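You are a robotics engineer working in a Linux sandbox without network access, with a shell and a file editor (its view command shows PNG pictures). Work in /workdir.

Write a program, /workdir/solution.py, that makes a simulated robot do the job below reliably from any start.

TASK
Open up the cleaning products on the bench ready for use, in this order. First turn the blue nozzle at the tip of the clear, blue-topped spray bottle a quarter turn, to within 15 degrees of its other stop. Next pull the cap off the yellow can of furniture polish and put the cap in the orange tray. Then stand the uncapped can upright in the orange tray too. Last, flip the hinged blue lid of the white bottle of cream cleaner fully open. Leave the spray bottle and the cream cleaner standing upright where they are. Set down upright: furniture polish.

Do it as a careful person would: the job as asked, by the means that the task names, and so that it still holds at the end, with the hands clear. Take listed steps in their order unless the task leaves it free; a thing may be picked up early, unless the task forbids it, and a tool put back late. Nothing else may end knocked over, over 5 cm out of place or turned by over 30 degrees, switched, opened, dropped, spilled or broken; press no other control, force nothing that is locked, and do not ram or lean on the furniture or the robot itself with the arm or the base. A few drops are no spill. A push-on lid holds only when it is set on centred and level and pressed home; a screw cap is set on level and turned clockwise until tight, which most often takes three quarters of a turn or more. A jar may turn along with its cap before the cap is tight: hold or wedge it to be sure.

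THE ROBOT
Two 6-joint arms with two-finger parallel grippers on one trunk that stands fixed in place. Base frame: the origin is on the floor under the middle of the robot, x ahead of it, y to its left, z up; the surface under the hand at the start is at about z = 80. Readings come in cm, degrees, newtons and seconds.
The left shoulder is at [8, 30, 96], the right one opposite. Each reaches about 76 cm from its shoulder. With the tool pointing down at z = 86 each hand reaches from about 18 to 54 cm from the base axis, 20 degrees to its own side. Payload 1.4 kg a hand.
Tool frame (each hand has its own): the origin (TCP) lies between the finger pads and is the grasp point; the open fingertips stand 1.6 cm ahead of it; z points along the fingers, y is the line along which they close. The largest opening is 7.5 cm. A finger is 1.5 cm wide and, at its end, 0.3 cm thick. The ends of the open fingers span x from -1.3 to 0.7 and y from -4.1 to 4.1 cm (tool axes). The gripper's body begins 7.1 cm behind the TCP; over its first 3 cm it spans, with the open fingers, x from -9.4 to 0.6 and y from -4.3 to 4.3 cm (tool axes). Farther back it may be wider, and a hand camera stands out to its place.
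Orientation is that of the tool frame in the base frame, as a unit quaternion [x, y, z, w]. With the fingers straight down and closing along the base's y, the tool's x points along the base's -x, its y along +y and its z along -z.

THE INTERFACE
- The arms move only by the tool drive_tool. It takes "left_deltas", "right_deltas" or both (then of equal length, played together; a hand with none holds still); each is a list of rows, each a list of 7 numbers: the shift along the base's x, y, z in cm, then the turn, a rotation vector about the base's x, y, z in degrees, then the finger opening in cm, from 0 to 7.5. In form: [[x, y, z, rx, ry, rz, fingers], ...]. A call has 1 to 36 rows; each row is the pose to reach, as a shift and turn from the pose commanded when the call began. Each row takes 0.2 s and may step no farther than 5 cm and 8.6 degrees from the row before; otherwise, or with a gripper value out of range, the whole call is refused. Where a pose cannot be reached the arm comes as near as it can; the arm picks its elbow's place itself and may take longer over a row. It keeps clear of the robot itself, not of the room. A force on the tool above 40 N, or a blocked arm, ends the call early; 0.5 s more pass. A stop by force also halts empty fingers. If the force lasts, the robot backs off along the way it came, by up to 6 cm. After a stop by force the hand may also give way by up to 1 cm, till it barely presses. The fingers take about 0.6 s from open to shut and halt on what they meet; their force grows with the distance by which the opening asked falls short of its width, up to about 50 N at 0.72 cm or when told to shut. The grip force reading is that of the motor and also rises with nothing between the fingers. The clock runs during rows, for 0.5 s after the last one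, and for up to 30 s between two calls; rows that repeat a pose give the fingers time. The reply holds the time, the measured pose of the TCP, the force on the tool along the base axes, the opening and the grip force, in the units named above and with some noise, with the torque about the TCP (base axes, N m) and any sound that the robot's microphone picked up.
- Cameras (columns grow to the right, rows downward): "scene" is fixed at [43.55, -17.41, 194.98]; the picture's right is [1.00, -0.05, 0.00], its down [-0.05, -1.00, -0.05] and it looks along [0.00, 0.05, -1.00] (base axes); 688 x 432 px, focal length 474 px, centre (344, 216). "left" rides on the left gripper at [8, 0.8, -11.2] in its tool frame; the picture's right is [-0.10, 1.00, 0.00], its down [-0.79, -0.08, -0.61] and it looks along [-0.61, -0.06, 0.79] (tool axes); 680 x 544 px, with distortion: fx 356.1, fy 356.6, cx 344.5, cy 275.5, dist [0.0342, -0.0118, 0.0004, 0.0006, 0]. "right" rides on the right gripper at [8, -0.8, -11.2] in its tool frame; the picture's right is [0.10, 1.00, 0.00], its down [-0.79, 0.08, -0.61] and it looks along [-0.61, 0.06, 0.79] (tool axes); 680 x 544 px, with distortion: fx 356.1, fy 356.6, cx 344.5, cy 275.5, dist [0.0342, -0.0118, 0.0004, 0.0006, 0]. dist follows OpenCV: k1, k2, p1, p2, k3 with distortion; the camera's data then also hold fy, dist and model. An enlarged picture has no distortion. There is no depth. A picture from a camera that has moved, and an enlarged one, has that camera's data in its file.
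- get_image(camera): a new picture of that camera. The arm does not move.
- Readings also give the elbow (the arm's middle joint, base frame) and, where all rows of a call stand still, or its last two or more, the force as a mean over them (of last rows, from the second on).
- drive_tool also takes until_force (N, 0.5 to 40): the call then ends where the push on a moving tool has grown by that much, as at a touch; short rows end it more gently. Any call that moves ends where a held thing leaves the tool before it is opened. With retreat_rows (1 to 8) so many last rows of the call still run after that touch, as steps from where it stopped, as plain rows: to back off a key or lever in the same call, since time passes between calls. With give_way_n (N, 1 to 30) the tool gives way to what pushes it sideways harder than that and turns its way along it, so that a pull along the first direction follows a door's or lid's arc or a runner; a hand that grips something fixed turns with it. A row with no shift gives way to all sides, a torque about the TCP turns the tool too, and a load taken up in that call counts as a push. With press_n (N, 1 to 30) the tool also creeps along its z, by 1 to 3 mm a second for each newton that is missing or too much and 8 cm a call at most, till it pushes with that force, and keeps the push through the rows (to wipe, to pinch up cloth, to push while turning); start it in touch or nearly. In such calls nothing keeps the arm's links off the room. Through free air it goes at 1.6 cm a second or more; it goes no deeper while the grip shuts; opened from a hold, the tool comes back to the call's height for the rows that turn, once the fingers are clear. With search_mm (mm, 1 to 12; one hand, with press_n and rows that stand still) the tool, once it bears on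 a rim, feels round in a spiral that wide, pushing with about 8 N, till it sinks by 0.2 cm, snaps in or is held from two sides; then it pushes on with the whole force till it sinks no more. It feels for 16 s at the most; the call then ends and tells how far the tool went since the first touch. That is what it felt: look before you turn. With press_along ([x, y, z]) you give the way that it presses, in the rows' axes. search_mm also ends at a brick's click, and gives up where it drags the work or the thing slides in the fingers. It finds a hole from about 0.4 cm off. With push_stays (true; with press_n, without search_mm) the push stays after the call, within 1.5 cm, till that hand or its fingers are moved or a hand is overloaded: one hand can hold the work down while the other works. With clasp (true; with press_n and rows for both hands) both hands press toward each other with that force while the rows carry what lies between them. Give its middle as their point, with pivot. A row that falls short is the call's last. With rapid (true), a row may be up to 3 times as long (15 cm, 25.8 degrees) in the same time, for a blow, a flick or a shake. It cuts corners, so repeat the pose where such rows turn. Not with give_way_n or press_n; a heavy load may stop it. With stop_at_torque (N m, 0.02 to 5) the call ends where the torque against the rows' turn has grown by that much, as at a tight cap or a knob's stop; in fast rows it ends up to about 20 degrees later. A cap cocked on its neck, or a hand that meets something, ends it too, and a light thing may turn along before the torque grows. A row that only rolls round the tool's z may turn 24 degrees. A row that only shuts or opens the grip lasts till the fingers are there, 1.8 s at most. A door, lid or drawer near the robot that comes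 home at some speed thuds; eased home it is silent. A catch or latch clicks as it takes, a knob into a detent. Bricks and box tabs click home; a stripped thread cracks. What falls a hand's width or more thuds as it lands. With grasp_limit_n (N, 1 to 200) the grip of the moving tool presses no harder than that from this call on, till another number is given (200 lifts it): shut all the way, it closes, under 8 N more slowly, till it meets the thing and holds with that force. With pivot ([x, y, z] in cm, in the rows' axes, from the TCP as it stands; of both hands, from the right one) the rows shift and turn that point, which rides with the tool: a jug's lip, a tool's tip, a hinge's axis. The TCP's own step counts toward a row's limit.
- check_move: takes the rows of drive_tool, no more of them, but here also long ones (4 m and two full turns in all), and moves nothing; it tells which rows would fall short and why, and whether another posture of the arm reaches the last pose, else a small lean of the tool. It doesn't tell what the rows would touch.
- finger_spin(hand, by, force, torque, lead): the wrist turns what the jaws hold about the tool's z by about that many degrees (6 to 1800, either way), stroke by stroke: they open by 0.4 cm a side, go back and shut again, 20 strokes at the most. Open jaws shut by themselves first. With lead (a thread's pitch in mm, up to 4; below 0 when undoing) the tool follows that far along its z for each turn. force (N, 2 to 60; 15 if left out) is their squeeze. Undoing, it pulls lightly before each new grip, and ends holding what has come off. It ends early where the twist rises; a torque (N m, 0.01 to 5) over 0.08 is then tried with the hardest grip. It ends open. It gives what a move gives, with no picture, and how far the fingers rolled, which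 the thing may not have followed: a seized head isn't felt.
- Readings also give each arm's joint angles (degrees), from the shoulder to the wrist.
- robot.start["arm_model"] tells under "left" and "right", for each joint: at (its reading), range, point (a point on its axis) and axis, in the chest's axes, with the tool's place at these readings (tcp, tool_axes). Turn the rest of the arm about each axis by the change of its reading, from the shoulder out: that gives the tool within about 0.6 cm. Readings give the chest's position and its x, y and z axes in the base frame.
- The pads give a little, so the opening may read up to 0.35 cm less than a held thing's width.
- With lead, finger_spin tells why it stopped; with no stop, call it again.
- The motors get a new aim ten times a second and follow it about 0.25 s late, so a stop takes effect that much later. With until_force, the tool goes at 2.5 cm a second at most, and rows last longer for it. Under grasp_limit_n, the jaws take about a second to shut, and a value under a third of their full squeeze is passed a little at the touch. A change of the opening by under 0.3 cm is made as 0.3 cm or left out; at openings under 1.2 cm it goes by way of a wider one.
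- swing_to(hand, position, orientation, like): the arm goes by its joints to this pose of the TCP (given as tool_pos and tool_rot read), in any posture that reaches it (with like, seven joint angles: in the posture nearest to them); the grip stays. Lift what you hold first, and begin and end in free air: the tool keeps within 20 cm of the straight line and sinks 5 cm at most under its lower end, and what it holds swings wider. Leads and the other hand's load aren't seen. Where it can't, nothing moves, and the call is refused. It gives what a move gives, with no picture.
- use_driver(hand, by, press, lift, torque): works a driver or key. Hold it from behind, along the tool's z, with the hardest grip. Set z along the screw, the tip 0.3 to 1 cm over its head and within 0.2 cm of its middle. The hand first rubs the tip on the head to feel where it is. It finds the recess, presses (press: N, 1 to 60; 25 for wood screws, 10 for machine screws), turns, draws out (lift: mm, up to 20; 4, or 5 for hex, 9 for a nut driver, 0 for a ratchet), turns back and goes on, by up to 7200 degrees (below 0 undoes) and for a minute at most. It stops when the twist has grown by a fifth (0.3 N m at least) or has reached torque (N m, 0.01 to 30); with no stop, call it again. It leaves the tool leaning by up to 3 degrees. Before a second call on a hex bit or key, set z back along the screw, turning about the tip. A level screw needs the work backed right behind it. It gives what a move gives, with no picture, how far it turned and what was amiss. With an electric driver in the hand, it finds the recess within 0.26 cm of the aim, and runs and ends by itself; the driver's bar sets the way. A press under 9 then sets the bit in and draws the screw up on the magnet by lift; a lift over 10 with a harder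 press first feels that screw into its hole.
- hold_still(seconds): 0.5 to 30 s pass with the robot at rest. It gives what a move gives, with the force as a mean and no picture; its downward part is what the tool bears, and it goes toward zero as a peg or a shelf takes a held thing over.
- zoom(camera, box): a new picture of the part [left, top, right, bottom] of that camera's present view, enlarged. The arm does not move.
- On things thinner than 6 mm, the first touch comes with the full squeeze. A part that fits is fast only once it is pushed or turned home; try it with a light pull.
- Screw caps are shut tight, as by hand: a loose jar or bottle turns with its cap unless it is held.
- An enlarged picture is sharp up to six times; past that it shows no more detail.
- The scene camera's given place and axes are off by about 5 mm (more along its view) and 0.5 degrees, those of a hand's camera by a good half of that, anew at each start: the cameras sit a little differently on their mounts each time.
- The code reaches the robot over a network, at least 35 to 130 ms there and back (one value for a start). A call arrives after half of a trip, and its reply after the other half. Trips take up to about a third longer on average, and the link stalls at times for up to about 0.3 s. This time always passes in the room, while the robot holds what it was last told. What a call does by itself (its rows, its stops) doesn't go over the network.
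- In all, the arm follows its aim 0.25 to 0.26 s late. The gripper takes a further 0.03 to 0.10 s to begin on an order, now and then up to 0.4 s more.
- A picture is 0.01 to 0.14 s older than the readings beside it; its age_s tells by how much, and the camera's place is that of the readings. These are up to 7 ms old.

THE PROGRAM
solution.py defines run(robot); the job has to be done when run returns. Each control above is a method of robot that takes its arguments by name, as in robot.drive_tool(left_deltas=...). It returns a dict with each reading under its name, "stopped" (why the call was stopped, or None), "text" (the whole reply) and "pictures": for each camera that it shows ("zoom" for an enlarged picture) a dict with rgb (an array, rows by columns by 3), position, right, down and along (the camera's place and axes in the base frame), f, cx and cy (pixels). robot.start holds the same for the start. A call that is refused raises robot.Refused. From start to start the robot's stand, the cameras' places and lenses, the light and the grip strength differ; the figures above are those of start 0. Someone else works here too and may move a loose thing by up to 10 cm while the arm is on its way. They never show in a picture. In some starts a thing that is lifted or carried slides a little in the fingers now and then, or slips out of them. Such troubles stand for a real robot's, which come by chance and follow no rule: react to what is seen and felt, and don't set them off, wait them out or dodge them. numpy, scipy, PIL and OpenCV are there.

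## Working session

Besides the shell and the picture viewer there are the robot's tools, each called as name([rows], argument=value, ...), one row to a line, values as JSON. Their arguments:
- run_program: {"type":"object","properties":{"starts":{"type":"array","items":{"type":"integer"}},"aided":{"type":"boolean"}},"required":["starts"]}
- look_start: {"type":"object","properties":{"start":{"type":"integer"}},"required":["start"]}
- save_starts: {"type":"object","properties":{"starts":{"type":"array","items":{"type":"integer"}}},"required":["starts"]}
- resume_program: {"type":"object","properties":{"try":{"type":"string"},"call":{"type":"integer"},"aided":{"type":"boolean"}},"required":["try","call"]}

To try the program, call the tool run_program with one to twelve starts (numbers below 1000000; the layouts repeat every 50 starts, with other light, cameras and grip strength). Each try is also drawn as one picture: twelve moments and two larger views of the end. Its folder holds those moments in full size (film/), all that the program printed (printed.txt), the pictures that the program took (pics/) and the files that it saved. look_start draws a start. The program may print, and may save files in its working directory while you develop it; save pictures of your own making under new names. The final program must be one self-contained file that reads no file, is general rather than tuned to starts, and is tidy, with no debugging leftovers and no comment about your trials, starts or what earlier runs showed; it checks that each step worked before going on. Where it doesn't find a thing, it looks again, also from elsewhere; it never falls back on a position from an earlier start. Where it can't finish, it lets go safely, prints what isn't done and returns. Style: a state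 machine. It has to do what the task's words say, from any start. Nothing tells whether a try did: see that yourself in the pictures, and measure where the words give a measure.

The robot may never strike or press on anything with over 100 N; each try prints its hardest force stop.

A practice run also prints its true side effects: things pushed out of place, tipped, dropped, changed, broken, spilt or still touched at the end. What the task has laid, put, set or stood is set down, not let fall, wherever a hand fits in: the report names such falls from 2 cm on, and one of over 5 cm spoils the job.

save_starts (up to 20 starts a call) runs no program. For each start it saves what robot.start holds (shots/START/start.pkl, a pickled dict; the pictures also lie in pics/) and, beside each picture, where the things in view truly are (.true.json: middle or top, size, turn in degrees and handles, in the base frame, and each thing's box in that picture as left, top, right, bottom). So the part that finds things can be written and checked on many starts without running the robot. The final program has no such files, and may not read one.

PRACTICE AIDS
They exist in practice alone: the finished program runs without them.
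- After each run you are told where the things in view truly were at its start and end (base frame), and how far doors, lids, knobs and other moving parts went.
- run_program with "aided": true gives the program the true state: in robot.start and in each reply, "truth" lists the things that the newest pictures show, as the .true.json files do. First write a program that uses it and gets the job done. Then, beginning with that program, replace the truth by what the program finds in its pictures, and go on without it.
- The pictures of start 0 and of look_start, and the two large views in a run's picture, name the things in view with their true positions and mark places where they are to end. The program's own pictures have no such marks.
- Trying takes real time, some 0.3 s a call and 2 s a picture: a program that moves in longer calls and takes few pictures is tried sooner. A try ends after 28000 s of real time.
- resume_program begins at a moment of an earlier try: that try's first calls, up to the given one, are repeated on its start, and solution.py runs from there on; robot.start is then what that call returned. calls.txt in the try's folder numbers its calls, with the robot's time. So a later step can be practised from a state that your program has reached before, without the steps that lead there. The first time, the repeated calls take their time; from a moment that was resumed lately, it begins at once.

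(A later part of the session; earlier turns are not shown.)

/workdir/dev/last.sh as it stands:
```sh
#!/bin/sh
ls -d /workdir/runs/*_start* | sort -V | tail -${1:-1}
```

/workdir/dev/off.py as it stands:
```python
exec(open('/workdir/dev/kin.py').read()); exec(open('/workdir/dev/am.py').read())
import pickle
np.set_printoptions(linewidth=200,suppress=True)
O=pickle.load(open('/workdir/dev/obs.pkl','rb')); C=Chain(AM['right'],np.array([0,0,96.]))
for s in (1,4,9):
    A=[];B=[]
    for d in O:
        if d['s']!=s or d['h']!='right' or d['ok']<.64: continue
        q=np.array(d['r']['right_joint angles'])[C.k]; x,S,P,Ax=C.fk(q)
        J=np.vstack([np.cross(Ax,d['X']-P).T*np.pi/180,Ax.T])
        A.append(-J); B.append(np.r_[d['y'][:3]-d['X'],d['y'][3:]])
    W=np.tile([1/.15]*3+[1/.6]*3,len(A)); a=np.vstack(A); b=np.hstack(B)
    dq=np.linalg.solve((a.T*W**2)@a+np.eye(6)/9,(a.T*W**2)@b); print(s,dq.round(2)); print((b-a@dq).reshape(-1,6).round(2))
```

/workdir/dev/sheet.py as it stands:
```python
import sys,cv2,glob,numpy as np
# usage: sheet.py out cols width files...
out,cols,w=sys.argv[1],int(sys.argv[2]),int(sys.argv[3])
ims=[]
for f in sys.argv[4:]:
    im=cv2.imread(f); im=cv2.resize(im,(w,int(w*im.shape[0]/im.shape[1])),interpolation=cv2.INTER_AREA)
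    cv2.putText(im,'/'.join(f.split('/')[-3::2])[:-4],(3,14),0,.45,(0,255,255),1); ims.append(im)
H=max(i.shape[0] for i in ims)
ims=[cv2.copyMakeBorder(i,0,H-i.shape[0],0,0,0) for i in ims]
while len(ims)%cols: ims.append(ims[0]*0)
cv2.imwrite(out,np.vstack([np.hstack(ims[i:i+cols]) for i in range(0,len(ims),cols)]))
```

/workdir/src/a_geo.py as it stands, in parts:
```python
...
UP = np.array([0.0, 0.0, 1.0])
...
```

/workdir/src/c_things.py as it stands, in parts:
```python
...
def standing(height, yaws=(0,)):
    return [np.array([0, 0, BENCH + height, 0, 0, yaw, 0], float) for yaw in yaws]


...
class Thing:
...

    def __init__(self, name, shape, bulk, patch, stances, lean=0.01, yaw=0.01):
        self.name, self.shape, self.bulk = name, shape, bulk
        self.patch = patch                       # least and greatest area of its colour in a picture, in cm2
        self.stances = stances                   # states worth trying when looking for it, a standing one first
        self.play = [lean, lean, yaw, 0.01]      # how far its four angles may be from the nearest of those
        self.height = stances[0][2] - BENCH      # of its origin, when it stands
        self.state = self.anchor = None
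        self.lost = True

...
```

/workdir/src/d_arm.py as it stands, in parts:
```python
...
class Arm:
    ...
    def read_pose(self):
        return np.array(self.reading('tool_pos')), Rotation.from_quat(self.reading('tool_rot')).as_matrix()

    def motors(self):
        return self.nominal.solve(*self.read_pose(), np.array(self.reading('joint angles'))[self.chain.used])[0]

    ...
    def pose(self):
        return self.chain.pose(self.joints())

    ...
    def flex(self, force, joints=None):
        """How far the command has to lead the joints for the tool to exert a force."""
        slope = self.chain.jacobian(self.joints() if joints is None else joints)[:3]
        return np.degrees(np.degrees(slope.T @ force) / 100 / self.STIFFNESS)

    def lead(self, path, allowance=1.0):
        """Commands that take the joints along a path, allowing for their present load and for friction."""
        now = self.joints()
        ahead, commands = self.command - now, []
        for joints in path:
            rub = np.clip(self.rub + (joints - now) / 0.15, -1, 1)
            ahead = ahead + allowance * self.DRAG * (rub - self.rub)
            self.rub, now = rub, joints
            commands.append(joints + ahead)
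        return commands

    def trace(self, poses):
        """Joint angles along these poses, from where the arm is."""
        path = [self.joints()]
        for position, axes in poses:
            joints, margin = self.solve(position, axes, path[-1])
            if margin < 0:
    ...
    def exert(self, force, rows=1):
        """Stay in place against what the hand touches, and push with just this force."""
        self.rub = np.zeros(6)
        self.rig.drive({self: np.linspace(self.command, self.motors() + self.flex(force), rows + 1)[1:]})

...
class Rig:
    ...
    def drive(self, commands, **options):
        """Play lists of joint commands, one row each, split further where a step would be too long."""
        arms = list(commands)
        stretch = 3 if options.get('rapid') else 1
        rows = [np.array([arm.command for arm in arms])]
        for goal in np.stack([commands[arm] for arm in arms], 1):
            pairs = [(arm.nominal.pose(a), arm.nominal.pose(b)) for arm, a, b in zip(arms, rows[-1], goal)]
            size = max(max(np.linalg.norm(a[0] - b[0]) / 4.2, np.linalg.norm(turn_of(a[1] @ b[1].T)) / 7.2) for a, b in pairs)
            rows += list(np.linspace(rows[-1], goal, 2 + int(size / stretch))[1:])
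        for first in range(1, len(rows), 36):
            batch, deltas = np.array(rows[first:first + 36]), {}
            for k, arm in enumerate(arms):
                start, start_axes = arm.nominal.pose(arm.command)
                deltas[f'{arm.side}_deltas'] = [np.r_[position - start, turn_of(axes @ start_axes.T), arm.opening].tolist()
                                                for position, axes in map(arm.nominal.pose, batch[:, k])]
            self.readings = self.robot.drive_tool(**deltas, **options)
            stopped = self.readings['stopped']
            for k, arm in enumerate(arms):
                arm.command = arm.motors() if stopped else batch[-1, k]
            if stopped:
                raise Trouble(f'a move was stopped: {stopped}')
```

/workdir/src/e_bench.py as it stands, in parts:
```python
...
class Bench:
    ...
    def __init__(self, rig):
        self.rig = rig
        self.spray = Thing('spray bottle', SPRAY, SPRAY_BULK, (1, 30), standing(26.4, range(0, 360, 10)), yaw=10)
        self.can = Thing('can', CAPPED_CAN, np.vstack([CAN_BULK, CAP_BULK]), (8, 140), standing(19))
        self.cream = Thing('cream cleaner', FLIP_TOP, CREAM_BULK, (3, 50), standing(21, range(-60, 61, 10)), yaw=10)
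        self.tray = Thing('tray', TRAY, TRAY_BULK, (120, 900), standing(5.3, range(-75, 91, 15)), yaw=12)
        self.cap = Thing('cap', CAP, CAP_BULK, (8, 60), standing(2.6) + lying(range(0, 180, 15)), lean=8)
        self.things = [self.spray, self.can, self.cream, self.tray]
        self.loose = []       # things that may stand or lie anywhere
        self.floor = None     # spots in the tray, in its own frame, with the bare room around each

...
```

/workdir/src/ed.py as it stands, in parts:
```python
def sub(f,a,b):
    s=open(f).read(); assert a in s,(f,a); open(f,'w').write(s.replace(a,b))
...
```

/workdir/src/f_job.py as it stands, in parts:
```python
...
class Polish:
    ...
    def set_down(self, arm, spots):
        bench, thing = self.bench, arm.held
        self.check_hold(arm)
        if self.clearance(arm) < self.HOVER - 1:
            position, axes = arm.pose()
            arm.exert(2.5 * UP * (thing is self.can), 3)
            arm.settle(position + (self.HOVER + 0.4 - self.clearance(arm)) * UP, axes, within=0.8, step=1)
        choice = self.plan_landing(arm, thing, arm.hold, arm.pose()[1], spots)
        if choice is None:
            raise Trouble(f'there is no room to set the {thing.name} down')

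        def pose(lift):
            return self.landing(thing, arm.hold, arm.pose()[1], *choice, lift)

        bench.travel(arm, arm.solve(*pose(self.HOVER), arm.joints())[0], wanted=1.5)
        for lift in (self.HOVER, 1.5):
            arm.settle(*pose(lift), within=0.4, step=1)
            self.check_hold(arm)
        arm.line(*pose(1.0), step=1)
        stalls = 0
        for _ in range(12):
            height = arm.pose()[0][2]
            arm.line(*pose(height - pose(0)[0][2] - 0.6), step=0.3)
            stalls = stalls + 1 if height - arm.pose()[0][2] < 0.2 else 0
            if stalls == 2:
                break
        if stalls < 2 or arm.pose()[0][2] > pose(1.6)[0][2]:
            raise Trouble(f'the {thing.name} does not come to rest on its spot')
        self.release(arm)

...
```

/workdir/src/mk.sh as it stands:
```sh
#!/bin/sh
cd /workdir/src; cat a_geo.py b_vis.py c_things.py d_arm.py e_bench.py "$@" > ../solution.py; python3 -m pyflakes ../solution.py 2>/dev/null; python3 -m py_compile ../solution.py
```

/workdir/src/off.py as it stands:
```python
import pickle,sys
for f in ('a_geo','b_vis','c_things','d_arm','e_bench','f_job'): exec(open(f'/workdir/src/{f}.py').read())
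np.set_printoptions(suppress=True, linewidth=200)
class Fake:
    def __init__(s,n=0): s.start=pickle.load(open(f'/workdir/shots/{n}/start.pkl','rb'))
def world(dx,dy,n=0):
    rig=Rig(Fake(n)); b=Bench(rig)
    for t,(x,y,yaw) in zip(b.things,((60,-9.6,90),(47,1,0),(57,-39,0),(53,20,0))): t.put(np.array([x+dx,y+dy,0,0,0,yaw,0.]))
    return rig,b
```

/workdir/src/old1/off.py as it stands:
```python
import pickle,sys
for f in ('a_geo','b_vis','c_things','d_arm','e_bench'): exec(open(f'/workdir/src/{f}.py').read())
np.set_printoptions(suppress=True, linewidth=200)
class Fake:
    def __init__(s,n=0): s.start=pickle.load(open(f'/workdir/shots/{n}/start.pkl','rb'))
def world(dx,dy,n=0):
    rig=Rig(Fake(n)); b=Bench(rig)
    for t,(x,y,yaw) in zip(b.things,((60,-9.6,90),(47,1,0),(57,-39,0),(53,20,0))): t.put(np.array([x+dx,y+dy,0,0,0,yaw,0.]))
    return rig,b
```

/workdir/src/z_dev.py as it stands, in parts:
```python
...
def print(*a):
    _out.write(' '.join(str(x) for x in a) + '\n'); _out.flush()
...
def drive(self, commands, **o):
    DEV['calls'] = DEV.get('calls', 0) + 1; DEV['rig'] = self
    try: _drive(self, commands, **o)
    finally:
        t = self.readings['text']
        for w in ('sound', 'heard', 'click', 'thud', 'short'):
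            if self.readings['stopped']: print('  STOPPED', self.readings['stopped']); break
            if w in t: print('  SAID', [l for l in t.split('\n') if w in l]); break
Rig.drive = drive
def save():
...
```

```bash
cd /workdir; cat solution.py | head -60; head -3 runs/031_start109/calls.txt; grep -n "stop\|block" runs/028_start109/calls.txt | head -20; grep -n "STOPPED" -B6 runs/028_start109/out.txt | cut -c1-170 | head -70; awk '$0 ~ /23[0-9]\.[0-9]/' runs/028_start109/calls.txt | cut -c1-150 | head
```

```text
import numpy as np
from scipy.spatial.transform import Rotation as R
def run(robot):
    r=robot.start; cmd=[np.array(r['right_tool_pos']),R.from_quat(r['right_tool_rot'])]
    def go(d,n,rv=(0,0,0)):
        d=np.array(d,float); rv=np.array(rv,float)
        r=robot.drive_tool(right_deltas=[[*(d*t),*(rv*t),0] for t in np.arange(1,n+1)/n])
        cmd[0]=cmd[0]+d; cmd[1]=R.from_rotvec(rv,degrees=True)*cmd[1]
        p=np.array(r['right_tool_pos']); q=R.from_quat(r['right_tool_rot'])
        print(d,n,rv,'t',r['clock'],'z',p[2],'lead',(cmd[0]-p).round(1),(cmd[1]*q.inv()).as_rotvec(degrees=True).round(1),r['right_contact_force'],(r['stopped'] or '')[:18])
        if r['stopped']: cmd[:]=p,q
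    go((0,0,14),6,(3,-2.5,0)); go((0,0,0),1); go((0,0,0),3); go((0,0,0),10)
    go((0,0,-2),2); go((0,0,-2),6); go((0,0,0),10); go((0,0,4),2); go((0,0,4),10); go((0,0,-4),6); go((0,0,4),4); go((0,0,-4),20); go((0,0,4),20)
    go((0,0,4),2); go((3,3,0),4); go((0,0,-3),6)
1 2.1 s drive_tool
2 2.1 s get_image
3 5.3 s drive_tool
170-  fit77 CAP scene q 0.47 [41.67 33.01 82.47 -0.31  0.65  0.    0.  ]
171-  fit78 CAP scene q 0.50 [41.69 32.88 82.71 -0.07  0.71  0.    0.  ]
172-  settle 1 [-0.02  0.08  0.03]
173-  fit79 OPEN_CAN right q 0.55 [ 41.56  25.81 106.28  -2.47   0.05  -0.3    0.  ] d [-0.01 -0.06 -0.35 -2.32 -0.25 -0.3   0.  ]
174-  check_hold [ 41.6  25.9 106.6  -0.2   0.3   0.    0. ]
175-   T can=[42.6, 24.8, 96.8]/2
176:  STOPPED stopped in row 6 (right hand): the arm was blocked; the commanded pose is now the measured one
--
186-  fit84 CAP scene q 0.50 [41.69 32.93 82.55 -0.87  0.56  0.    0.  ]
187-STATE STOW_CAN
188-   T
189-  fit85 OPEN_CAN right q 0.50 [41.5  25.71 99.75 -2.74  1.12  0.21  0.  ] d [-0.04 -0.18 -0.26 -1.23 -0.38  0.21  0.  ]
190-  check_hold [ 41.5  25.9 100.   -1.5   1.5   0.    0. ]
191-   T
192:  STOPPED stopped in row 7 (right hand): the arm was blocked; the commanded pose is now the measured one
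--
201-  fit89 CAP scene q 0.36 [41.66 33.02 82.97 -5.73 -0.93  0.    0.  ]
202-STATE STOW_CAN
203-   T
204-  fit90 OPEN_CAN right q 0.50 [ 41.62  25.73 102.85  -8.86   3.73   0.55   0.  ] d [-0.08 -0.24 -0.6  -4.22 -0.47  0.55  0.  ]
205-  check_hold [ 41.7  26.  103.5  -4.6   4.2   0.    0. ]
206-   T
207:  STOPPED stopped in row 2 (right hand): the arm was blocked; the commanded pose is now the measured one
--
216-  fit94 CAP scene q 0.32 [41.4  33.35 82.09  4.31 -0.23 -0.    0.  ]
217-STATE UNLOAD
218-   T
219-  fit95 OPEN_CAN right q 0.55 [ 41.63  25.63 102.9   -6.08   6.32  -0.19   0.  ] d [-0.07 -0.35 -0.2   1.23 -0.12 -0.19  0.  ]
220-  check_hold [ 41.6  25.6 102.9  -6.1   6.3   0.    0. ]
221-   T
222:  STOPPED stopped in row 3 (right hand): the arm was blocked; the commanded pose is now the measured one
--
231-  fit99 CAP scene q 0.36 [41.32 32.9  81.86 10.03  1.33  0.    0.  ]
232-STATE UNLOAD
233-   T
234-  fit100 OPEN_CAN right q 0.54 [ 41.64  24.84 101.96   0.1    7.94   0.08   0.  ] d [ 0.04 -0.73 -0.02  7.77  0.37  0.08  0.  ]
235-  check_hold [ 41.6  25.6 102.   -7.7   7.6   0.    0. ]
236-   T
237:  STOPPED stopped in row 3 (right hand): the arm was blocked; the commanded pose is now the measured one
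237 230.7 s drive_tool
238 231.5 s drive_tool
239 231.6 s get_image
240 232.2 s zoom
241 235.2 s drive_tool
242 235.2 s get_image
243 235.8 s zoom
244 236.1 s zoom
245 236.2 s zoom
246 237.2 s drive_tool
```

```bash
cd /workdir; cat > solution.py <<'E'
import numpy as np
from scipy.spatial.transform import Rotation as R
def run(robot):
    r=robot.start; cmd=[np.array(r['right_tool_pos']),R.from_quat(r['right_tool_rot'])]
    print(cmd[0])
    def show(tag,r):
        p=np.array(r['right_tool_pos']); q=R.from_quat(r['right_tool_rot'])
        print(tag,'t',r['clock'],'z',p[2],'lead',(cmd[0]-p).round(1),(cmd[1]*q.inv()).as_rotvec(degrees=True).round(1),r['right_contact_force'][2],r['right_joint angles'][1:6],'STOP'*bool(r['stopped']))
        if r['stopped'] and 'blocked' not in r['stopped']: print(r['stopped'])
    def go(d,n,rv=(0,0,0),**k):
        d=np.array(d,float); rv=np.array(rv,float)
        r=robot.drive_tool(right_deltas=[[*(d*t),*(rv*t),0] for t in np.arange(1,n+1)/n],**k)
        cmd[0]=cmd[0]+d; cmd[1]=R.from_rotvec(rv,degrees=True)*cmd[1]
        show(f'{d[2]} {n}',r)
    def wait(): show('wait',robot.hold_still(seconds=1.5))
    go((0,0,16),8); wait()
    go((0,0,-3),6); wait(); go((0,0,0),2); go((0,0,-.3),2)
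    go((0,0,3),6); wait(); go((0,0,-1.5),2); go((0,0,-1.5),2); go((0,0,-1),2); go((0,0,1),2); go((0,0,1),2); go((0,0,1),2); go((0,0,1),2); go((0,0,1),2)
    go((0,0,0),2); wait(); go((0,0,.05),2); wait(); go((0,0,4),4); wait(); go((0,0,-4),4); wait(); go((0,0,4),4); go((0,0,0),3,until_force=30); go((0,0,.3),3)
E
```

```text
(no output)
```

resume_program(try="028_start109", call=245)

```text
start 109: the program ran to its end; ended at 275 s after 27 calls; force stops 0; side effects: polish is still touched; picture: runs/032_start109/film.png
truly, at the start (base frame, cm): blue nozzle middle [55.0, 0.4, 106.4], turned to 0.0 degrees (shut 0.0, open 90.0); furniture polish can middle [42.0, 11.0, 89.7], turned -90.0 degrees; tray top [48.0, 30.0, 80.4], turned 0.0 degrees; cream cleaner flip lid middle [52.0, -29.0, 101.0], turned to -0.0 degrees (shut 0.0, open 150.0); plastic tray middle [48.0, 30.0, 82.6], turned 0.0 degrees; checked cloth middle [53.4, 31.0, 80.7], its own corners [[59.6, 37.7, 80.9], [59.2, 38.0, 81.0], [59.4, 36.2, 81.3], [58.9, 36.1, 81.3]], 26% lying open; cream cleaner middle [52.0, -29.0, 90.3], turned -90.0 degrees; lid middle [42.0, 11.0, 99.0], turned -90.0 degrees; blue-topped spray bottle middle [55.0, -5.0, 90.7], turned -90.0 degrees; spray head middle [55.0, -4.8, 94.1], turned -90.0 degrees; second drawer middle [59.0, 47.0, 56.4], slid to 0.0 (shut 0.0, open 47.5); measuring jug middle [82.5, 25.0, 87.2], turned 110.0 degrees
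truly, at the end (base frame, cm): blue nozzle middle [55.6, 0.7, 106.4], turned to 90.0 degrees (shut 0.0, open 90.0); furniture polish can middle [42.5, 25.4, 114.1], turned -90.0 degrees; tray top [48.3, 30.0, 80.4], turned 0.0 degrees; cream cleaner flip lid middle [52.0, -29.0, 101.0], turned to -0.0 degrees (shut 0.0, open 150.0); lid middle [42.5, 31.8, 83.0], turned -71.0 degrees; spray head middle [55.2, -4.4, 94.1], turned -95.0 degrees; plastic tray middle [48.3, 30.0, 82.6], turned 0.0 degrees; checked cloth middle [53.6, 31.0, 80.7], its own corners [[59.8, 37.7, 80.9], [59.4, 38.0, 81.0], [59.7, 36.2, 81.3], [59.2, 36.1, 81.3]], 27% lying open; blue-topped spray bottle middle [55.1, -4.7, 90.7], turned -95.0 degrees
truly, parts that move: blue nozzle turns from 0 (shut) to 90 (open) degrees: 0 at the start, 0 to 90 on the way, 90 at the end; cream cleaner flip lid turns from 0 (shut) to 150 (open) degrees: -0 at the start, -0 to -0 on the way, -0 at the end; second drawer slides from 0 (shut) to 475 (open) mm: 0 at the start, 0 to 0 on the way, 0 at the end
 [-0.6  0.4  0.1] -4.1 [35.8, 0.0, 57.1, -5.0, 66.0] 
-3.0 6 t 242.7 z 111.52 lead [-0.4 -0.6  3.6] [ 4.9 -4.   0.1] -1.7 [36.5, 0.0, 65.7, -7.2, 65.9] STOP
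wait t 244.7 z 111.49 lead [-0.4 -0.6  3.7] [ 4.9 -4.   0.1] -1.7 [36.6, 0.0, 65.7, -7.2, 65.9] 
0.0 2 t 245.7 z 111.48 lead [-0.4 -0.6  3.7] [ 4.9 -4.1  0.1] -1.2 [36.6, 0.0, 65.7, -7.2, 65.9] 
-0.3 2 t 246.6 z 110.9 lead [-0.3 -0.6  4. ] [ 5.3 -4.5  0.1] -3.2 [36.6, 0.0, 66.5, -7.5, 66.0] 
3.0 6 t 248.4 z 113.66 lead [-0.4 -0.6  4.2] [ 5.1 -4.2  0.2] -6.0 [37.2, 0.0, 59.4, -1.2, 66.0] 
wait t 250.4 z 113.69 lead [-0.4 -0.6  4.2] [ 5.3 -4.2  0.2] -5.6 [37.3, 0.0, 59.2, -1.1, 66.0] 
-1.5 2 t 251.4 z 111.69 lead [-0.5 -0.7  4.7] [ 6.  -4.9  0.2] -0.8 [37.4, 0.0, 62.7, -3.7, 66.0] 
-1.5 2 t 252.3 z 109.97 lead [-0.5 -0.7  4.9] [ 6.2 -5.2  0.2] -1.3 [37.5, 0.0, 66.3, -7.1, 66.1] 
-1.0 2 t 253.3 z 108.89 lead [-0.4 -0.8  5. ] [ 6.1 -5.   0.2] -0.3 [37.5, 0.0, 68.7, -9.6, 66.1] 
1.0 2 t 254.2 z 109.36 lead [-0.5 -0.7  5.5] [ 6.2 -5.1  0.3] -6.9 [37.5, 0.0, 67.6, -8.4, 66.1] 
1.0 2 t 255.2 z 110.55 lead [-0.5 -0.7  5.3] [ 6.  -5.   0.2] -6.8 [37.4, 0.0, 65.2, -6.1, 66.0] 
1.0 2 t 256.1 z 112.19 lead [-0.5 -0.7  4.7] [ 5.6 -4.6  0.2] -6.2 [37.4, 0.0, 62.2, -3.7, 66.0] 
1.0 2 t 257.1 z 113.53 lead [-0.4 -0.6  4.3] [ 5.4 -4.4  0.2] -8.0 [37.3, 0.0, 59.5, -1.2, 66.0] 
1.0 2 t 258.1 z 114.73 lead [-0.4 -0.6  4.1] [ 5.1 -4.3  0.3] -5.9 [37.7, 0.0, 56.2, 1.4, 66.0] 
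0.0 2 t 259.0 z 114.63 lead [-0.5 -0.6  4.2] [ 5.2 -4.3  0.2] -6.4 [37.9, 0.0, 56.0, 1.5, 66.0] 
wait t 261.1 z 114.64 lead [-0.5 -0.6  4.2] [ 5.2 -4.3  0.2] -6.1 [37.9, 0.0, 56.0, 1.5, 66.0] 
0.05 2 t 262.0 z 114.64 lead [-0.5 -0.6  4.3] [ 5.2 -4.3  0.2] -5.2 [38.0, 0.0, 55.9, 1.5, 66.0] 
wait t 264.1 z 114.65 lead [-0.5 -0.6  4.2] [ 5.1 -4.2  0.1] -5.7 [38.0, 0.0, 55.9, 1.5, 66.0] 
4.0 4 t 265.4 z 118.51 lead [-0.7 -0.8  4.4] [ 5.4 -4.4  0.3] -7.6 [43.4, 0.0, 37.3, 15.0, 66.0] 
wait t 267.5 z 118.53 lead [-0.7 -0.8  4.4] [ 5.3 -4.5  0.4] -10.4 [43.4, 0.0, 37.2, 15.0, 66.0] 
-4.0 4 t 269.0 z 113.11 lead [-0.8 -1.1  5.8] [ 6.7 -5.6  0.3] 1.1 [40.0, 0.0, 54.4, 3.0, 66.1] 
wait t 271.1 z 113.0 lead [-0.8 -1.   5.9] [ 6.8 -5.5  0.3] 0.5 [39.9, 0.0, 54.6, 3.0, 66.1] 
4.0 4 t 272.4 z 118.33 lead [-0.7 -0.8  4.6] [ 5.6 -4.6  0.3] -10.2 [43.4, 0.0, 37.3, 15.1, 66.0] 
0.0 3 t 273.6 z 118.37 lead [-0.7 -0.8  4.5] [ 5.6 -4.6  0.3] -9.6 [43.4, 0.0, 37.3, 15.1, 66.0] 
0.3 3 t 274.7 z 119.26 lead [-0.6 -0.7  3.9] [ 5.  -4.1  0.3] -3.9 [44.2, 0.0, 34.5, 16.5, 66.0]
```

```bash
cd /workdir; head -5 runs/032_start109/printed.txt
```

```text
[ 40.49  24.69 102.15]
16.0 8 t 238.4 z 118.58 lead [-0.4 -0.4 -0.4] [-0.6  0.4  0.1] -3.8 [35.8, 0.0, 57.1, -5.0, 65.9] 
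wait t 240.4 z 118.59 lead [-0.4 -0.4 -0.4] [-0.6  0.4  0.1] -4.1 [35.8, 0.0, 57.1, -5.0, 66.0] 
-3.0 6 t 242.7 z 111.52 lead [-0.4 -0.6  3.6] [ 4.9 -4.   0.1] -1.7 [36.5, 0.0, 65.7, -7.2, 65.9] STOP
wait t 244.7 z 111.49 lead [-0.4 -0.6  3.7] [ 4.9 -4.   0.1] -1.7 [36.6, 0.0, 65.7, -7.2, 65.9] 
```

```bash
cd /workdir/src; cat ed.py; cat > e1.py <<'E'
from ed import *
sub('d_arm.py', '''            commands.append(joints + ahead)
        return commands
''', '''            commands.append(joints + ahead)
        return commands + self.eased(commands[-1]) if self.held and self.held.weight > 1 else commands

    def eased(self, command):
        """Last rows that let friction bear part of a load, since a command far ahead counts as a blocked arm."""
        rub, self.rub = self.rub, -0.4 * np.clip(self.flex(UP) / 0.05, -1, 1)
        return [command, command, command + self.DRAG * (self.rub - rub)]
''')
sub('d_arm.py', '''            self.readings = self.robot.drive_tool(**deltas, **options)
            stopped = self.readings['stopped']
            for k, arm in enumerate(arms):
                arm.command = arm.motors() if stopped else batch[-1, k]
''', '''            self.readings = self.robot.drive_tool(**deltas, **options)
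            stopped = self.readings['stopped']
            for k, arm in enumerate(arms):
                sag = arm.flex(0.7 * arm.held.weight * UP) if arm.held else 0
                arm.command = arm.motors() + sag if stopped else batch[-1, k]
''')
sub('c_things.py', '''lean=0.01, yaw=0.01):
        self.name, self.shape, self.bulk = name, shape, bulk
''', '''lean=0.01, yaw=0.01, weight=0.0):
        self.name, self.shape, self.bulk, self.weight = name, shape, bulk, weight
''')
sub('e_bench.py', '''(8, 140), standing(19))''', '''(8, 140), standing(19), weight=3.0)''')
sub('f_job.py', '''arm.exert(2.5 * UP * (thing is self.can), 3)''', '''arm.exert(0.8 * thing.weight * UP, 3)''')
sub('z_dev.py', '''        t = self.readings['text']
''', '''        t = self.readings['text']
        for a in commands:
            L = np.linalg.norm(a.nominal.pose(a.command)[0] - a.read_pose()[0])
            if L > 2.9: print('  LEAD', a.side, round(L, 2))
''')
E
python3 e1.py; ./mk.sh f_job.py g_main.py z_dev.py; cat ../dev/brief.py
```

```text
def sub(f,a,b):
    s=open(f).read(); assert a in s,(f,a); open(f,'w').write(s.replace(a,b))
def between(f,a,b,new):
    s=open(f).read(); i=s.index(a); j=s.index(b,i); open(f,'w').write(s[:i]+new+s[j:])
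import sys,re,glob,subprocess
n=int(sys.argv[1]) if len(sys.argv)>1 else 1
for d in subprocess.check_output(['/workdir/dev/last.sh',str(n)],text=True).split():
    L=open(d+'/out.txt').read().split('\n'); out=[]
    for l in L:
        if l.startswith('STATE'):
            if 'SURVEY' not in l and 'PREPARE' not in l: out.append('|'+l[6:])
        elif l.startswith('  read') or l.startswith('  look'): out.append(l.split()[1])
        elif l.startswith('align') and 'True' not in l: out.append('ALIGNFAIL')
        elif l.startswith(('Could','Not','The','Trace','  File','  STOPPED','  SAID','DEV')) or 'Error' in l:
            if 'pop' not in l: out.append('<'+l.strip()[:130]+'>')
    q={}
    for l in L:
        m=re.match(r'  fit\d+ (\w+) (left|right) q (\S+) .* d ',l)
        if m: q[m[1]]=min(q.get(m[1],1),float(m[3]))
    print(d.split('/')[-1],' '.join(out),'minq',' '.join(f'{k[:6]}:{v}' for k,v in q.items()))
```

run_program(starts=[109,103], aided=true)

```text
start 109: the program ran to its end; ended at 253 s after 261 calls; force stops 0; side effects: none; picture: runs/033_start109/film.png
truly, at the start (base frame, cm): blue nozzle middle [55.0, 0.4, 106.4], turned to 0.0 degrees (shut 0.0, open 90.0); furniture polish can middle [42.0, 11.0, 89.7], turned -90.0 degrees; tray top [48.0, 30.0, 80.4], turned 0.0 degrees; cream cleaner flip lid middle [52.0, -29.0, 101.0], turned to -0.0 degrees (shut 0.0, open 150.0); plastic tray middle [48.0, 30.0, 82.6], turned 0.0 degrees; checked cloth middle [53.4, 31.0, 80.7], its own corners [[59.6, 37.7, 80.9], [59.2, 38.0, 81.0], [59.4, 36.2, 81.3], [58.9, 36.1, 81.3]], 26% lying open; cream cleaner middle [52.0, -29.0, 90.3], turned -90.0 degrees; lid middle [42.0, 11.0, 99.0], turned -90.0 degrees; blue-topped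 spray bottle middle [55.0, -5.0, 90.7], turned -90.0 degrees; spray head middle [55.0, -4.8, 94.1], turned -90.0 degrees; second drawer middle [59.0, 47.0, 56.4], slid to 0.0 (shut 0.0, open 47.5); measuring jug middle [82.5, 25.0, 87.2], turned 110.0 degrees
truly, at the end (base frame, cm): blue nozzle middle [54.9, 0.4, 106.4], turned to 87.0 degrees (shut 0.0, open 90.0); furniture polish can middle [43.5, 25.0, 90.1], turned -90.0 degrees; tray top [48.0, 30.0, 80.4], turned 0.0 degrees; cream cleaner flip lid middle [55.8, -29.0, 101.4], turned to 149.2 degrees (shut 0.0, open 150.0); cream cleaner middle [51.9, -29.0, 90.3], turned -90.0 degrees; lid middle [42.4, 31.8, 83.0], turned -56.0 degrees; plastic tray middle [48.0, 30.0, 82.6], turned 0.0 degrees; checked cloth middle [53.4, 31.0, 80.7], its own corners [[59.6, 37.7, 80.9], [59.2, 38.0, 81.0], [59.4, 36.2, 81.3], [58.9, 36.1, 81.3]], 26% lying open
truly, parts that move: blue nozzle turns from 0 (shut) to 90 (open) degrees: 0 at the start, 0 to 87 on the way, 87 at the end; cream cleaner flip lid turns from 0 (shut) to 150 (open) degrees: -0 at the start, -0 to 149.2 on the way, 149.2 at the end; second drawer slides from 0 (shut) to 475 (open) mm: 0 at the start, 0 to 0 on the way, 0 at the end; blue trigger turns from 0 (shut) to 30 (open) degrees: -0 at the start, -0 to -0 on the way, -0 at the end

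start 103: the program ran to its end; ended at 342 s after 305 calls; force stops 0; side effects: none; picture: runs/033_start103/film.png
truly, at the start (base frame, cm): blue nozzle middle [65.0, -4.6, 106.4], turned to 0.0 degrees (shut 0.0, open 90.0); furniture polish can middle [52.0, 6.0, 89.7], turned -90.0 degrees; tray top [58.0, 25.0, 80.4], turned 0.0 degrees; cream cleaner flip lid middle [62.0, -34.0, 101.0], turned to -0.0 degrees (shut 0.0, open 150.0); plastic tray middle [58.0, 25.0, 82.6], turned 0.0 degrees; cream cleaner middle [62.0, -34.0, 90.3], turned -90.0 degrees; checked cloth middle [63.4, 26.0, 80.7], its own corners [[69.6, 32.7, 80.9], [69.2, 33.0, 81.0], [69.4, 31.2, 81.3], [68.9, 31.1, 81.3]], 26% lying open; lid middle [52.0, 6.0, 99.0], turned -90.0 degrees; blue-topped spray bottle middle [65.0, -10.0, 90.7], turned -90.0 degrees; spray head middle [65.0, -9.8, 94.1], turned -90.0 degrees; top drawer middle [69.0, 42.0, 68.6], slid to 0.0 (shut 0.0, open 47.5); blue trigger middle [65.0, -4.5, 102.8], turned to -0.0 degrees (shut 0.0, open 30.0)
truly, at the end (base frame, cm): blue nozzle middle [65.4, -4.0, 106.4], turned to 90.0 degrees (shut 0.0, open 90.0); furniture polish can middle [52.2, 21.2, 90.1], turned -70.0 degrees; tray top [58.0, 25.0, 80.4], turned 0.0 degrees; cream cleaner flip lid middle [65.8, -34.0, 101.4], turned to 150.0 degrees (shut 0.0, open 150.0); cream cleaner middle [61.8, -34.0, 90.3], turned -90.0 degrees; lid middle [52.9, 29.0, 83.0], turned -110.0 degrees
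truly, parts that move: blue nozzle turns from 0 (shut) to 90 (open) degrees: 0 at the start, 0 to 90 on the way, 90 at the end; cream cleaner flip lid turns from 0 (shut) to 150 (open) degrees: -0 at the start, -0 to 150 on the way, 150 at the end; top drawer slides from 0 (shut) to 475 (open) mm: 0 at the start, 0 to 0 on the way, 0 at the end; blue trigger turns from 0 (shut) to 30 (open) degrees: -0 at the start, -0 to -0 on the way, -0 at the end; second drawer slides from 0 (shut) to 475 (open) mm: 0 at the start, 0 to 0 on the way, 0 at the end; kitchen cleaner trigger turns from 0 (shut) to 20 (open) degrees: -0 at the start, -0 to -0 on the way, -0 at the end
```

```bash
cd /workdir; python3 dev/brief.py 2; for d in runs/033*; do grep -n "LEAD\|STATE [^SP]\|STATE STOW" $d/out.txt | cut -d: -f2 | tr -s ' \n' ' '; echo; done; grep "OPEN_CAN\| CAP " runs/033_start10?/out.txt | cut -d: -f2 | cut -c1-140
```

```text
033_start103 |NOZZLE -0.4 39.7 70.3 80.5 90.8 |UNCAP |STOW_CAP |STOW_CAN |LID 81.5 150.0 minq SPRAY:0.87 CAPPED:0.72 CAP:0.9 OPEN_C:0.62 FLIP_T:0.74
033_start109 |NOZZLE -0.8 36.9 86.9 |UNCAP |STOW_CAP |STOW_CAN |LID <SAID ['right hand out of reach, approached as far as the arm can: row 29 (row 29: joint 3 at its end (1 is at the shoulder); short> 86.1 149.4 minq SPRAY:0.94 CAPPED:0.66 CAP:0.74 OPEN_C:0.62 FLIP_T:0.76
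STATE NOZZLE STATE UNCAP LEAD right 3.26 LEAD left 3.46 LEAD right 4.35 LEAD left 4.16 LEAD right 5.41 LEAD left 4.84 LEAD right 6.48 LEAD left 5.59 LEAD right 6.48 LEAD left 6.3 LEAD right 6.48 LEAD left 7.0 LEAD right 6.48 LEAD left 7.7 LEAD right 6.51 LEAD right 6.46 STATE STOW_CAP STATE STOW_CAN LEAD right 3.6 LEAD right 4.0 LEAD right 3.09 LEAD right 3.01 LEAD right 3.16 LEAD right 3.75 LEAD right 3.18 STATE LID LEAD right 3.93 
STATE NOZZLE STATE UNCAP LEAD left 3.36 LEAD right 3.55 LEAD right 4.46 STATE STOW_CAP STATE STOW_CAN LEAD right 3.18 LEAD right 3.27 LEAD right 3.26 LEAD right 3.24 LEAD right 2.95 LEAD right 2.93 STATE LID LEAD right 3.15 
  fit39 CAP left q 0.90 [ 52.09   6.1  106.07  -1.15  -1.7    3.12   0.  ] d [-0.    0.07  0.17  0.05 -0.31  3.12  0.  ]
  fit40 CAP left q 0.93 [52.74 29.37 90.05  1.61  0.86  3.11  0.  ] d [-0.    0.04 -0.02  1.63  0.6   3.11  0.  ]
  fit41 CAP left q 0.90 [53.17 29.36 84.67  5.37  0.67  0.1   0.  ] d [-0.02 -0.03 -0.06  5.01  0.88  0.1   0.  ]
  fit42 CAP left q 0.98 [52.45 29.21 82.84 -1.39  0.6   0.    0.  ] d [-0.4   0.02 -0.44 -0.83  0.29  0.    0.  ]
  fit46 CAP scene q 0.82 [53.02 29.49 82.01  0.63 -0.45 -0.    0.  ]
  fit47 OPEN_CAN right q 0.77 [51.9   6.28 99.08  0.05  0.26  0.42  0.  ] d [-0.07 -0.08 -0.12 -0.14  0.32  0.42  0.  ]
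  fit48 OPEN_CAN right q 0.62 [ 51.89  21.46 106.48  -3.82  -0.28  -0.11   0.  ] d [ 0.04  0.14 -0.2  -3.72 -0.25 -0.11  0.  ]
  fit49 OPEN_CAN right q 0.65 [ 51.89  21.21 100.8    3.98   0.3   -0.3    0.  ] d [ 0.02 -0.29  0.1   4.19  0.37 -0.3   0.  ]
  fit50 OPEN_CAN right q 0.73 [52.19 21.62 99.93 -1.15  0.04 -0.09  0.  ] d [ 0.27  0.24  0.3  -1.51  0.16 -0.09  0.  ]
  fit51 OPEN_CAN scene q 0.30 [ 49.19  26.6  100.12  -5.86   1.33  -0.     0.  ]
  fit52 OPEN_CAN scene q 0.57 [53.38 29.79 98.9  -1.6   2.1  -0.    0.  ]
  fit53 OPEN_CAN scene q 0.39 [ 55.24  34.16  82.77 -83.75  33.55  -0.     0.  ]
  fit54 OPEN_CAN scene q 0.37 [ 48.97  26.48 100.08  -5.39  -0.29  -0.     0.  ]
  fit55 OPEN_CAN scene q 0.58 [53.3  29.89 98.95 -1.94  1.88 -0.    0.  ]
  fit56 OPEN_CAN scene q 0.38 [57.43 13.53 84.85 97.42 39.21  0.    0.  ]
  fit58 OPEN_CAN scene q 0.29 [ 49.14  26.48 100.2   -5.06   1.03   0.     0.  ]
  fit59 OPEN_CAN scene q 0.64 [51.95 28.23 99.07  3.3  -2.35  0.    0.  ]
  fit60 OPEN_CAN scene q 0.43 [51.71 10.75 83.49 96.35 -8.88  0.    0.  ]
  fit63 CAP scene q 0.71 [53.11 29.55 81.68  0.16 -0.17 -0.    0.  ]
  fit64 OPEN_CAN scene q 0.42 [ 49.01  26.49 100.25  -4.91  -0.47  -0.     0.  ]
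  fit65 OPEN_CAN scene q 0.57 [53.05 29.58 98.94 -0.93  1.03 -0.    0.  ]
  fit66 OPEN_CAN scene q 0.42 [ 53.71  34.67  83.25 -91.48   5.4   -0.     0.  ]
  fit67 OPEN_CAN scene q 0.35 [ 49.09  26.54 100.09  -5.64   0.85  -0.     0.  ]
  fit68 OPEN_CAN scene q 0.58 [53.42 29.81 98.86 -1.63  2.21 -0.    0.  ]
  fit69 OPEN_CAN scene q 0.42 [ 53.75  34.65  83.04 -92.4    5.61   0.     0.  ]
  fit75 OPEN_CAN scene q 0.27 [ 49.07  26.47 100.23  -5.     0.68   0.     0.  ]
  fit76 OPEN_CAN scene q 0.58 [53.32 29.74 98.92 -1.46  1.92 -0.    0.  ]
  fit77 OPEN_CAN scene q 0.41 [ 53.92  34.66  82.95 -92.47   6.9    0.     0.  ]
  fit78 OPEN_CAN scene q 0.40 [ 49.04  26.45 100.4   -4.51   0.18   0.     0.  ]
  fit79 OPEN_CAN scene q 0.58 [53.01 29.66 98.91 -1.18  0.91 -0.    0.  ]
  fit80 OPEN_CAN scene q 0.41 [ 53.94  34.65  82.98 -92.41   7.21   0.     0.  ]
  fit82 OPEN_CAN scene q 0.39 [ 49.07  26.51 100.19  -5.83   1.21   0.     0.  ]
  fit83 OPEN_CAN scene q 0.61 [51.08 28.25 99.    3.29 -5.14  0.    0.  ]
  fit84 OPEN_CAN scene q 0.41 [ 53.23  34.64  83.49 -91.45  -2.18   0.     0.  ]
  fit87 CAP scene q 0.69 [53.15 29.58 81.51  0.06  0.03 -0.    0.  ]
  fit42 CAP left q 0.84 [ 42.06  11.61 106.54   0.56  -0.97  -5.39   0.  ] d [ 0.15 -0.14 -0.02  1.68  1.41 -5.39  0.  ]
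  fit45 CAP left q 0.90 [41.2  32.85 90.3  -0.37 -0.75  0.95  0.  ] d [-0.1   0.05  0.07 -0.41 -0.56  0.95  0.  ]
  fit46 CAP left q 0.74 [41.04 32.68 84.29 -0.25 -1.05 -0.03  0.  ] d [-0.12 -0.06 -0.05 -0.08 -1.12 -0.03  0.  ]
  fit47 CAP left q 0.99 [41.62 33.05 82.75  0.69 -1.61  0.01  0.  ] d [-0.26  0.12 -0.03  0.42 -0.08  0.01  0.  ]
  fit53 CAP scene q 0.88 [41.61 33.14 82.25  0.7   0.43  0.    0.  ]
  fit54 OPEN_CAN right q 0.69 [40.9  12.01 99.08  0.64  0.24  0.33  0.  ] d [-0.06 -0.05 -0.22  0.37 -0.05  0.33  0.  ]
  fit57 CAP scene q 0.37 [39.93 35.33 82.24  3.29 -0.22  0.    0.  ]
  fit58 CAP scene q 0.36 [40.14 34.83 82.7   0.51 -3.37  0.    0.  ]
  fit59 OPEN_CAN right q 0.71 [ 42.31  25.79 106.68  -0.14  -0.12   0.75   0.  ] d [-0.04 -0.01  0.06 -0.13 -0.09  0.75  0.  ]
  fit60 OPEN_CAN right q 0.68 [ 42.34  25.73 101.15   0.3   -0.36   0.44   0.  ] d [ 0.08 -0.07 -0.02  0.01  0.04  0.44  0.  ]
  fit61 OPEN_CAN right q 0.62 [ 42.77  26.08 100.13  -0.73   0.24  -0.11   0.  ] d [ 0.44  0.32  0.34 -1.59  0.69 -0.11  0.  ]
  fit63 OPEN_CAN scene q 0.81 [ 42.81  26.04 100.23   0.28   0.15  -0.     0.  ]
  fit64 CAP scene q 0.28 [41.99 29.59 83.45 -8.4  -6.09  0.    0.  ]
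  fit66 OPEN_CAN scene q 0.82 [ 42.82  26.   100.24   0.38   0.17  -0.     0.  ]
  fit67 CAP scene q 0.28 [42.01 29.62 83.21 -6.25 -5.43 -0.    0.  ]
  fit69 OPEN_CAN scene q 0.82 [ 42.82  25.97 100.21   0.53   0.2   -0.     0.  ]
  fit72 CAP scene q 0.25 [41.98 29.62 83.32 -7.94 -6.12 -0.    0.  ]
  fit74 OPEN_CAN scene q 0.81 [ 42.83  25.95 100.21   0.62   0.21  -0.     0.  ]
  fit75 CAP scene q 0.27 [42.   29.55 83.5  -8.25 -6.04 -0.    0.  ]
  fit77 OPEN_CAN scene q 0.81 [ 42.82  26.   100.23   0.4    0.18  -0.     0.  ]
  fit78 CAP scene q 0.26 [41.99 29.62 83.28 -7.31 -5.88  0.    0.  ]
  fit85 OPEN_CAN scene q 0.81 [ 42.82  25.97 100.24   0.49   0.18  -0.     0.  ]
  fit86 CAP scene q 0.27 [41.98 29.62 83.35 -8.29 -6.15 -0.    0.  ]
  fit88 OPEN_CAN scene q 0.82 [ 42.83  25.92 100.25   0.64   0.22  -0.     0.  ]
  fit89 CAP scene q 0.28 [42.   29.58 83.4  -7.53 -5.99  0.    0.  ]
  fit91 OPEN_CAN scene q 0.81 [ 42.82  25.97 100.19   0.57   0.2   -0.     0.  ]
  fit94 CAP scene q 0.28 [41.97 29.59 83.55 -9.64 -6.48 -0.    0.  ]
```

```bash
cd /workdir; a=runs/033_start103; b=runs/033_start109; python3 dev/sheet.py pics/s.png 3 520 $a/fit47.jpg $a/fit48.jpg $a/fit50.jpg $a/fit51.jpg $b/fit63.jpg $b/fit61.jpg; cat src/refit.py
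```

```text
exec(open('/workdir/src/off.py').read())
import os
def load(run):
    F=pickle.load(open(f'/workdir/runs/{run}/fits.pkl','rb'))
    for f in F:
        v=View.__new__(View); v.__dict__.update(f['view']); v.rgb=v.rgb.astype(np.float32); f['v']=v
    return F
def overlay(shape,view,state,name):
    im = view.rgb.clip(0,255).astype(np.uint8); a, b, t, n = shape.contour(view, state); P = shape.points(state)
    for u in view.pixel(P[a] + t * (P[b] - P[a])): cv2.circle(im, (int(u[0] * 16 - 8), int(u[1] * 16 - 8)), 14, (0, 255, 0), -1, cv2.LINE_AA, 4)
    cv2.imwrite(name, im[..., ::-1])
if __name__=='__main__':
    F=load(sys.argv[1])
    for j,k in enumerate(map(int,sys.argv[2:])):
        f=F[k]; sh=globals()[f['name']]; o=sh.fit(f['v'],f['guesses'],f['radius'],f['spread'],f.get('prior'))
        print(k,f['name'],'q %.2f -> %.2f'%(f['out'][1],o[1]),f['out'][0].round(2),o[0].round(2), None if o[2] is None else np.sqrt(np.diag(o[2])).round(2)); overlay(sh,f['v'],o[0],f'/workdir/pics/r{j}.png')
```

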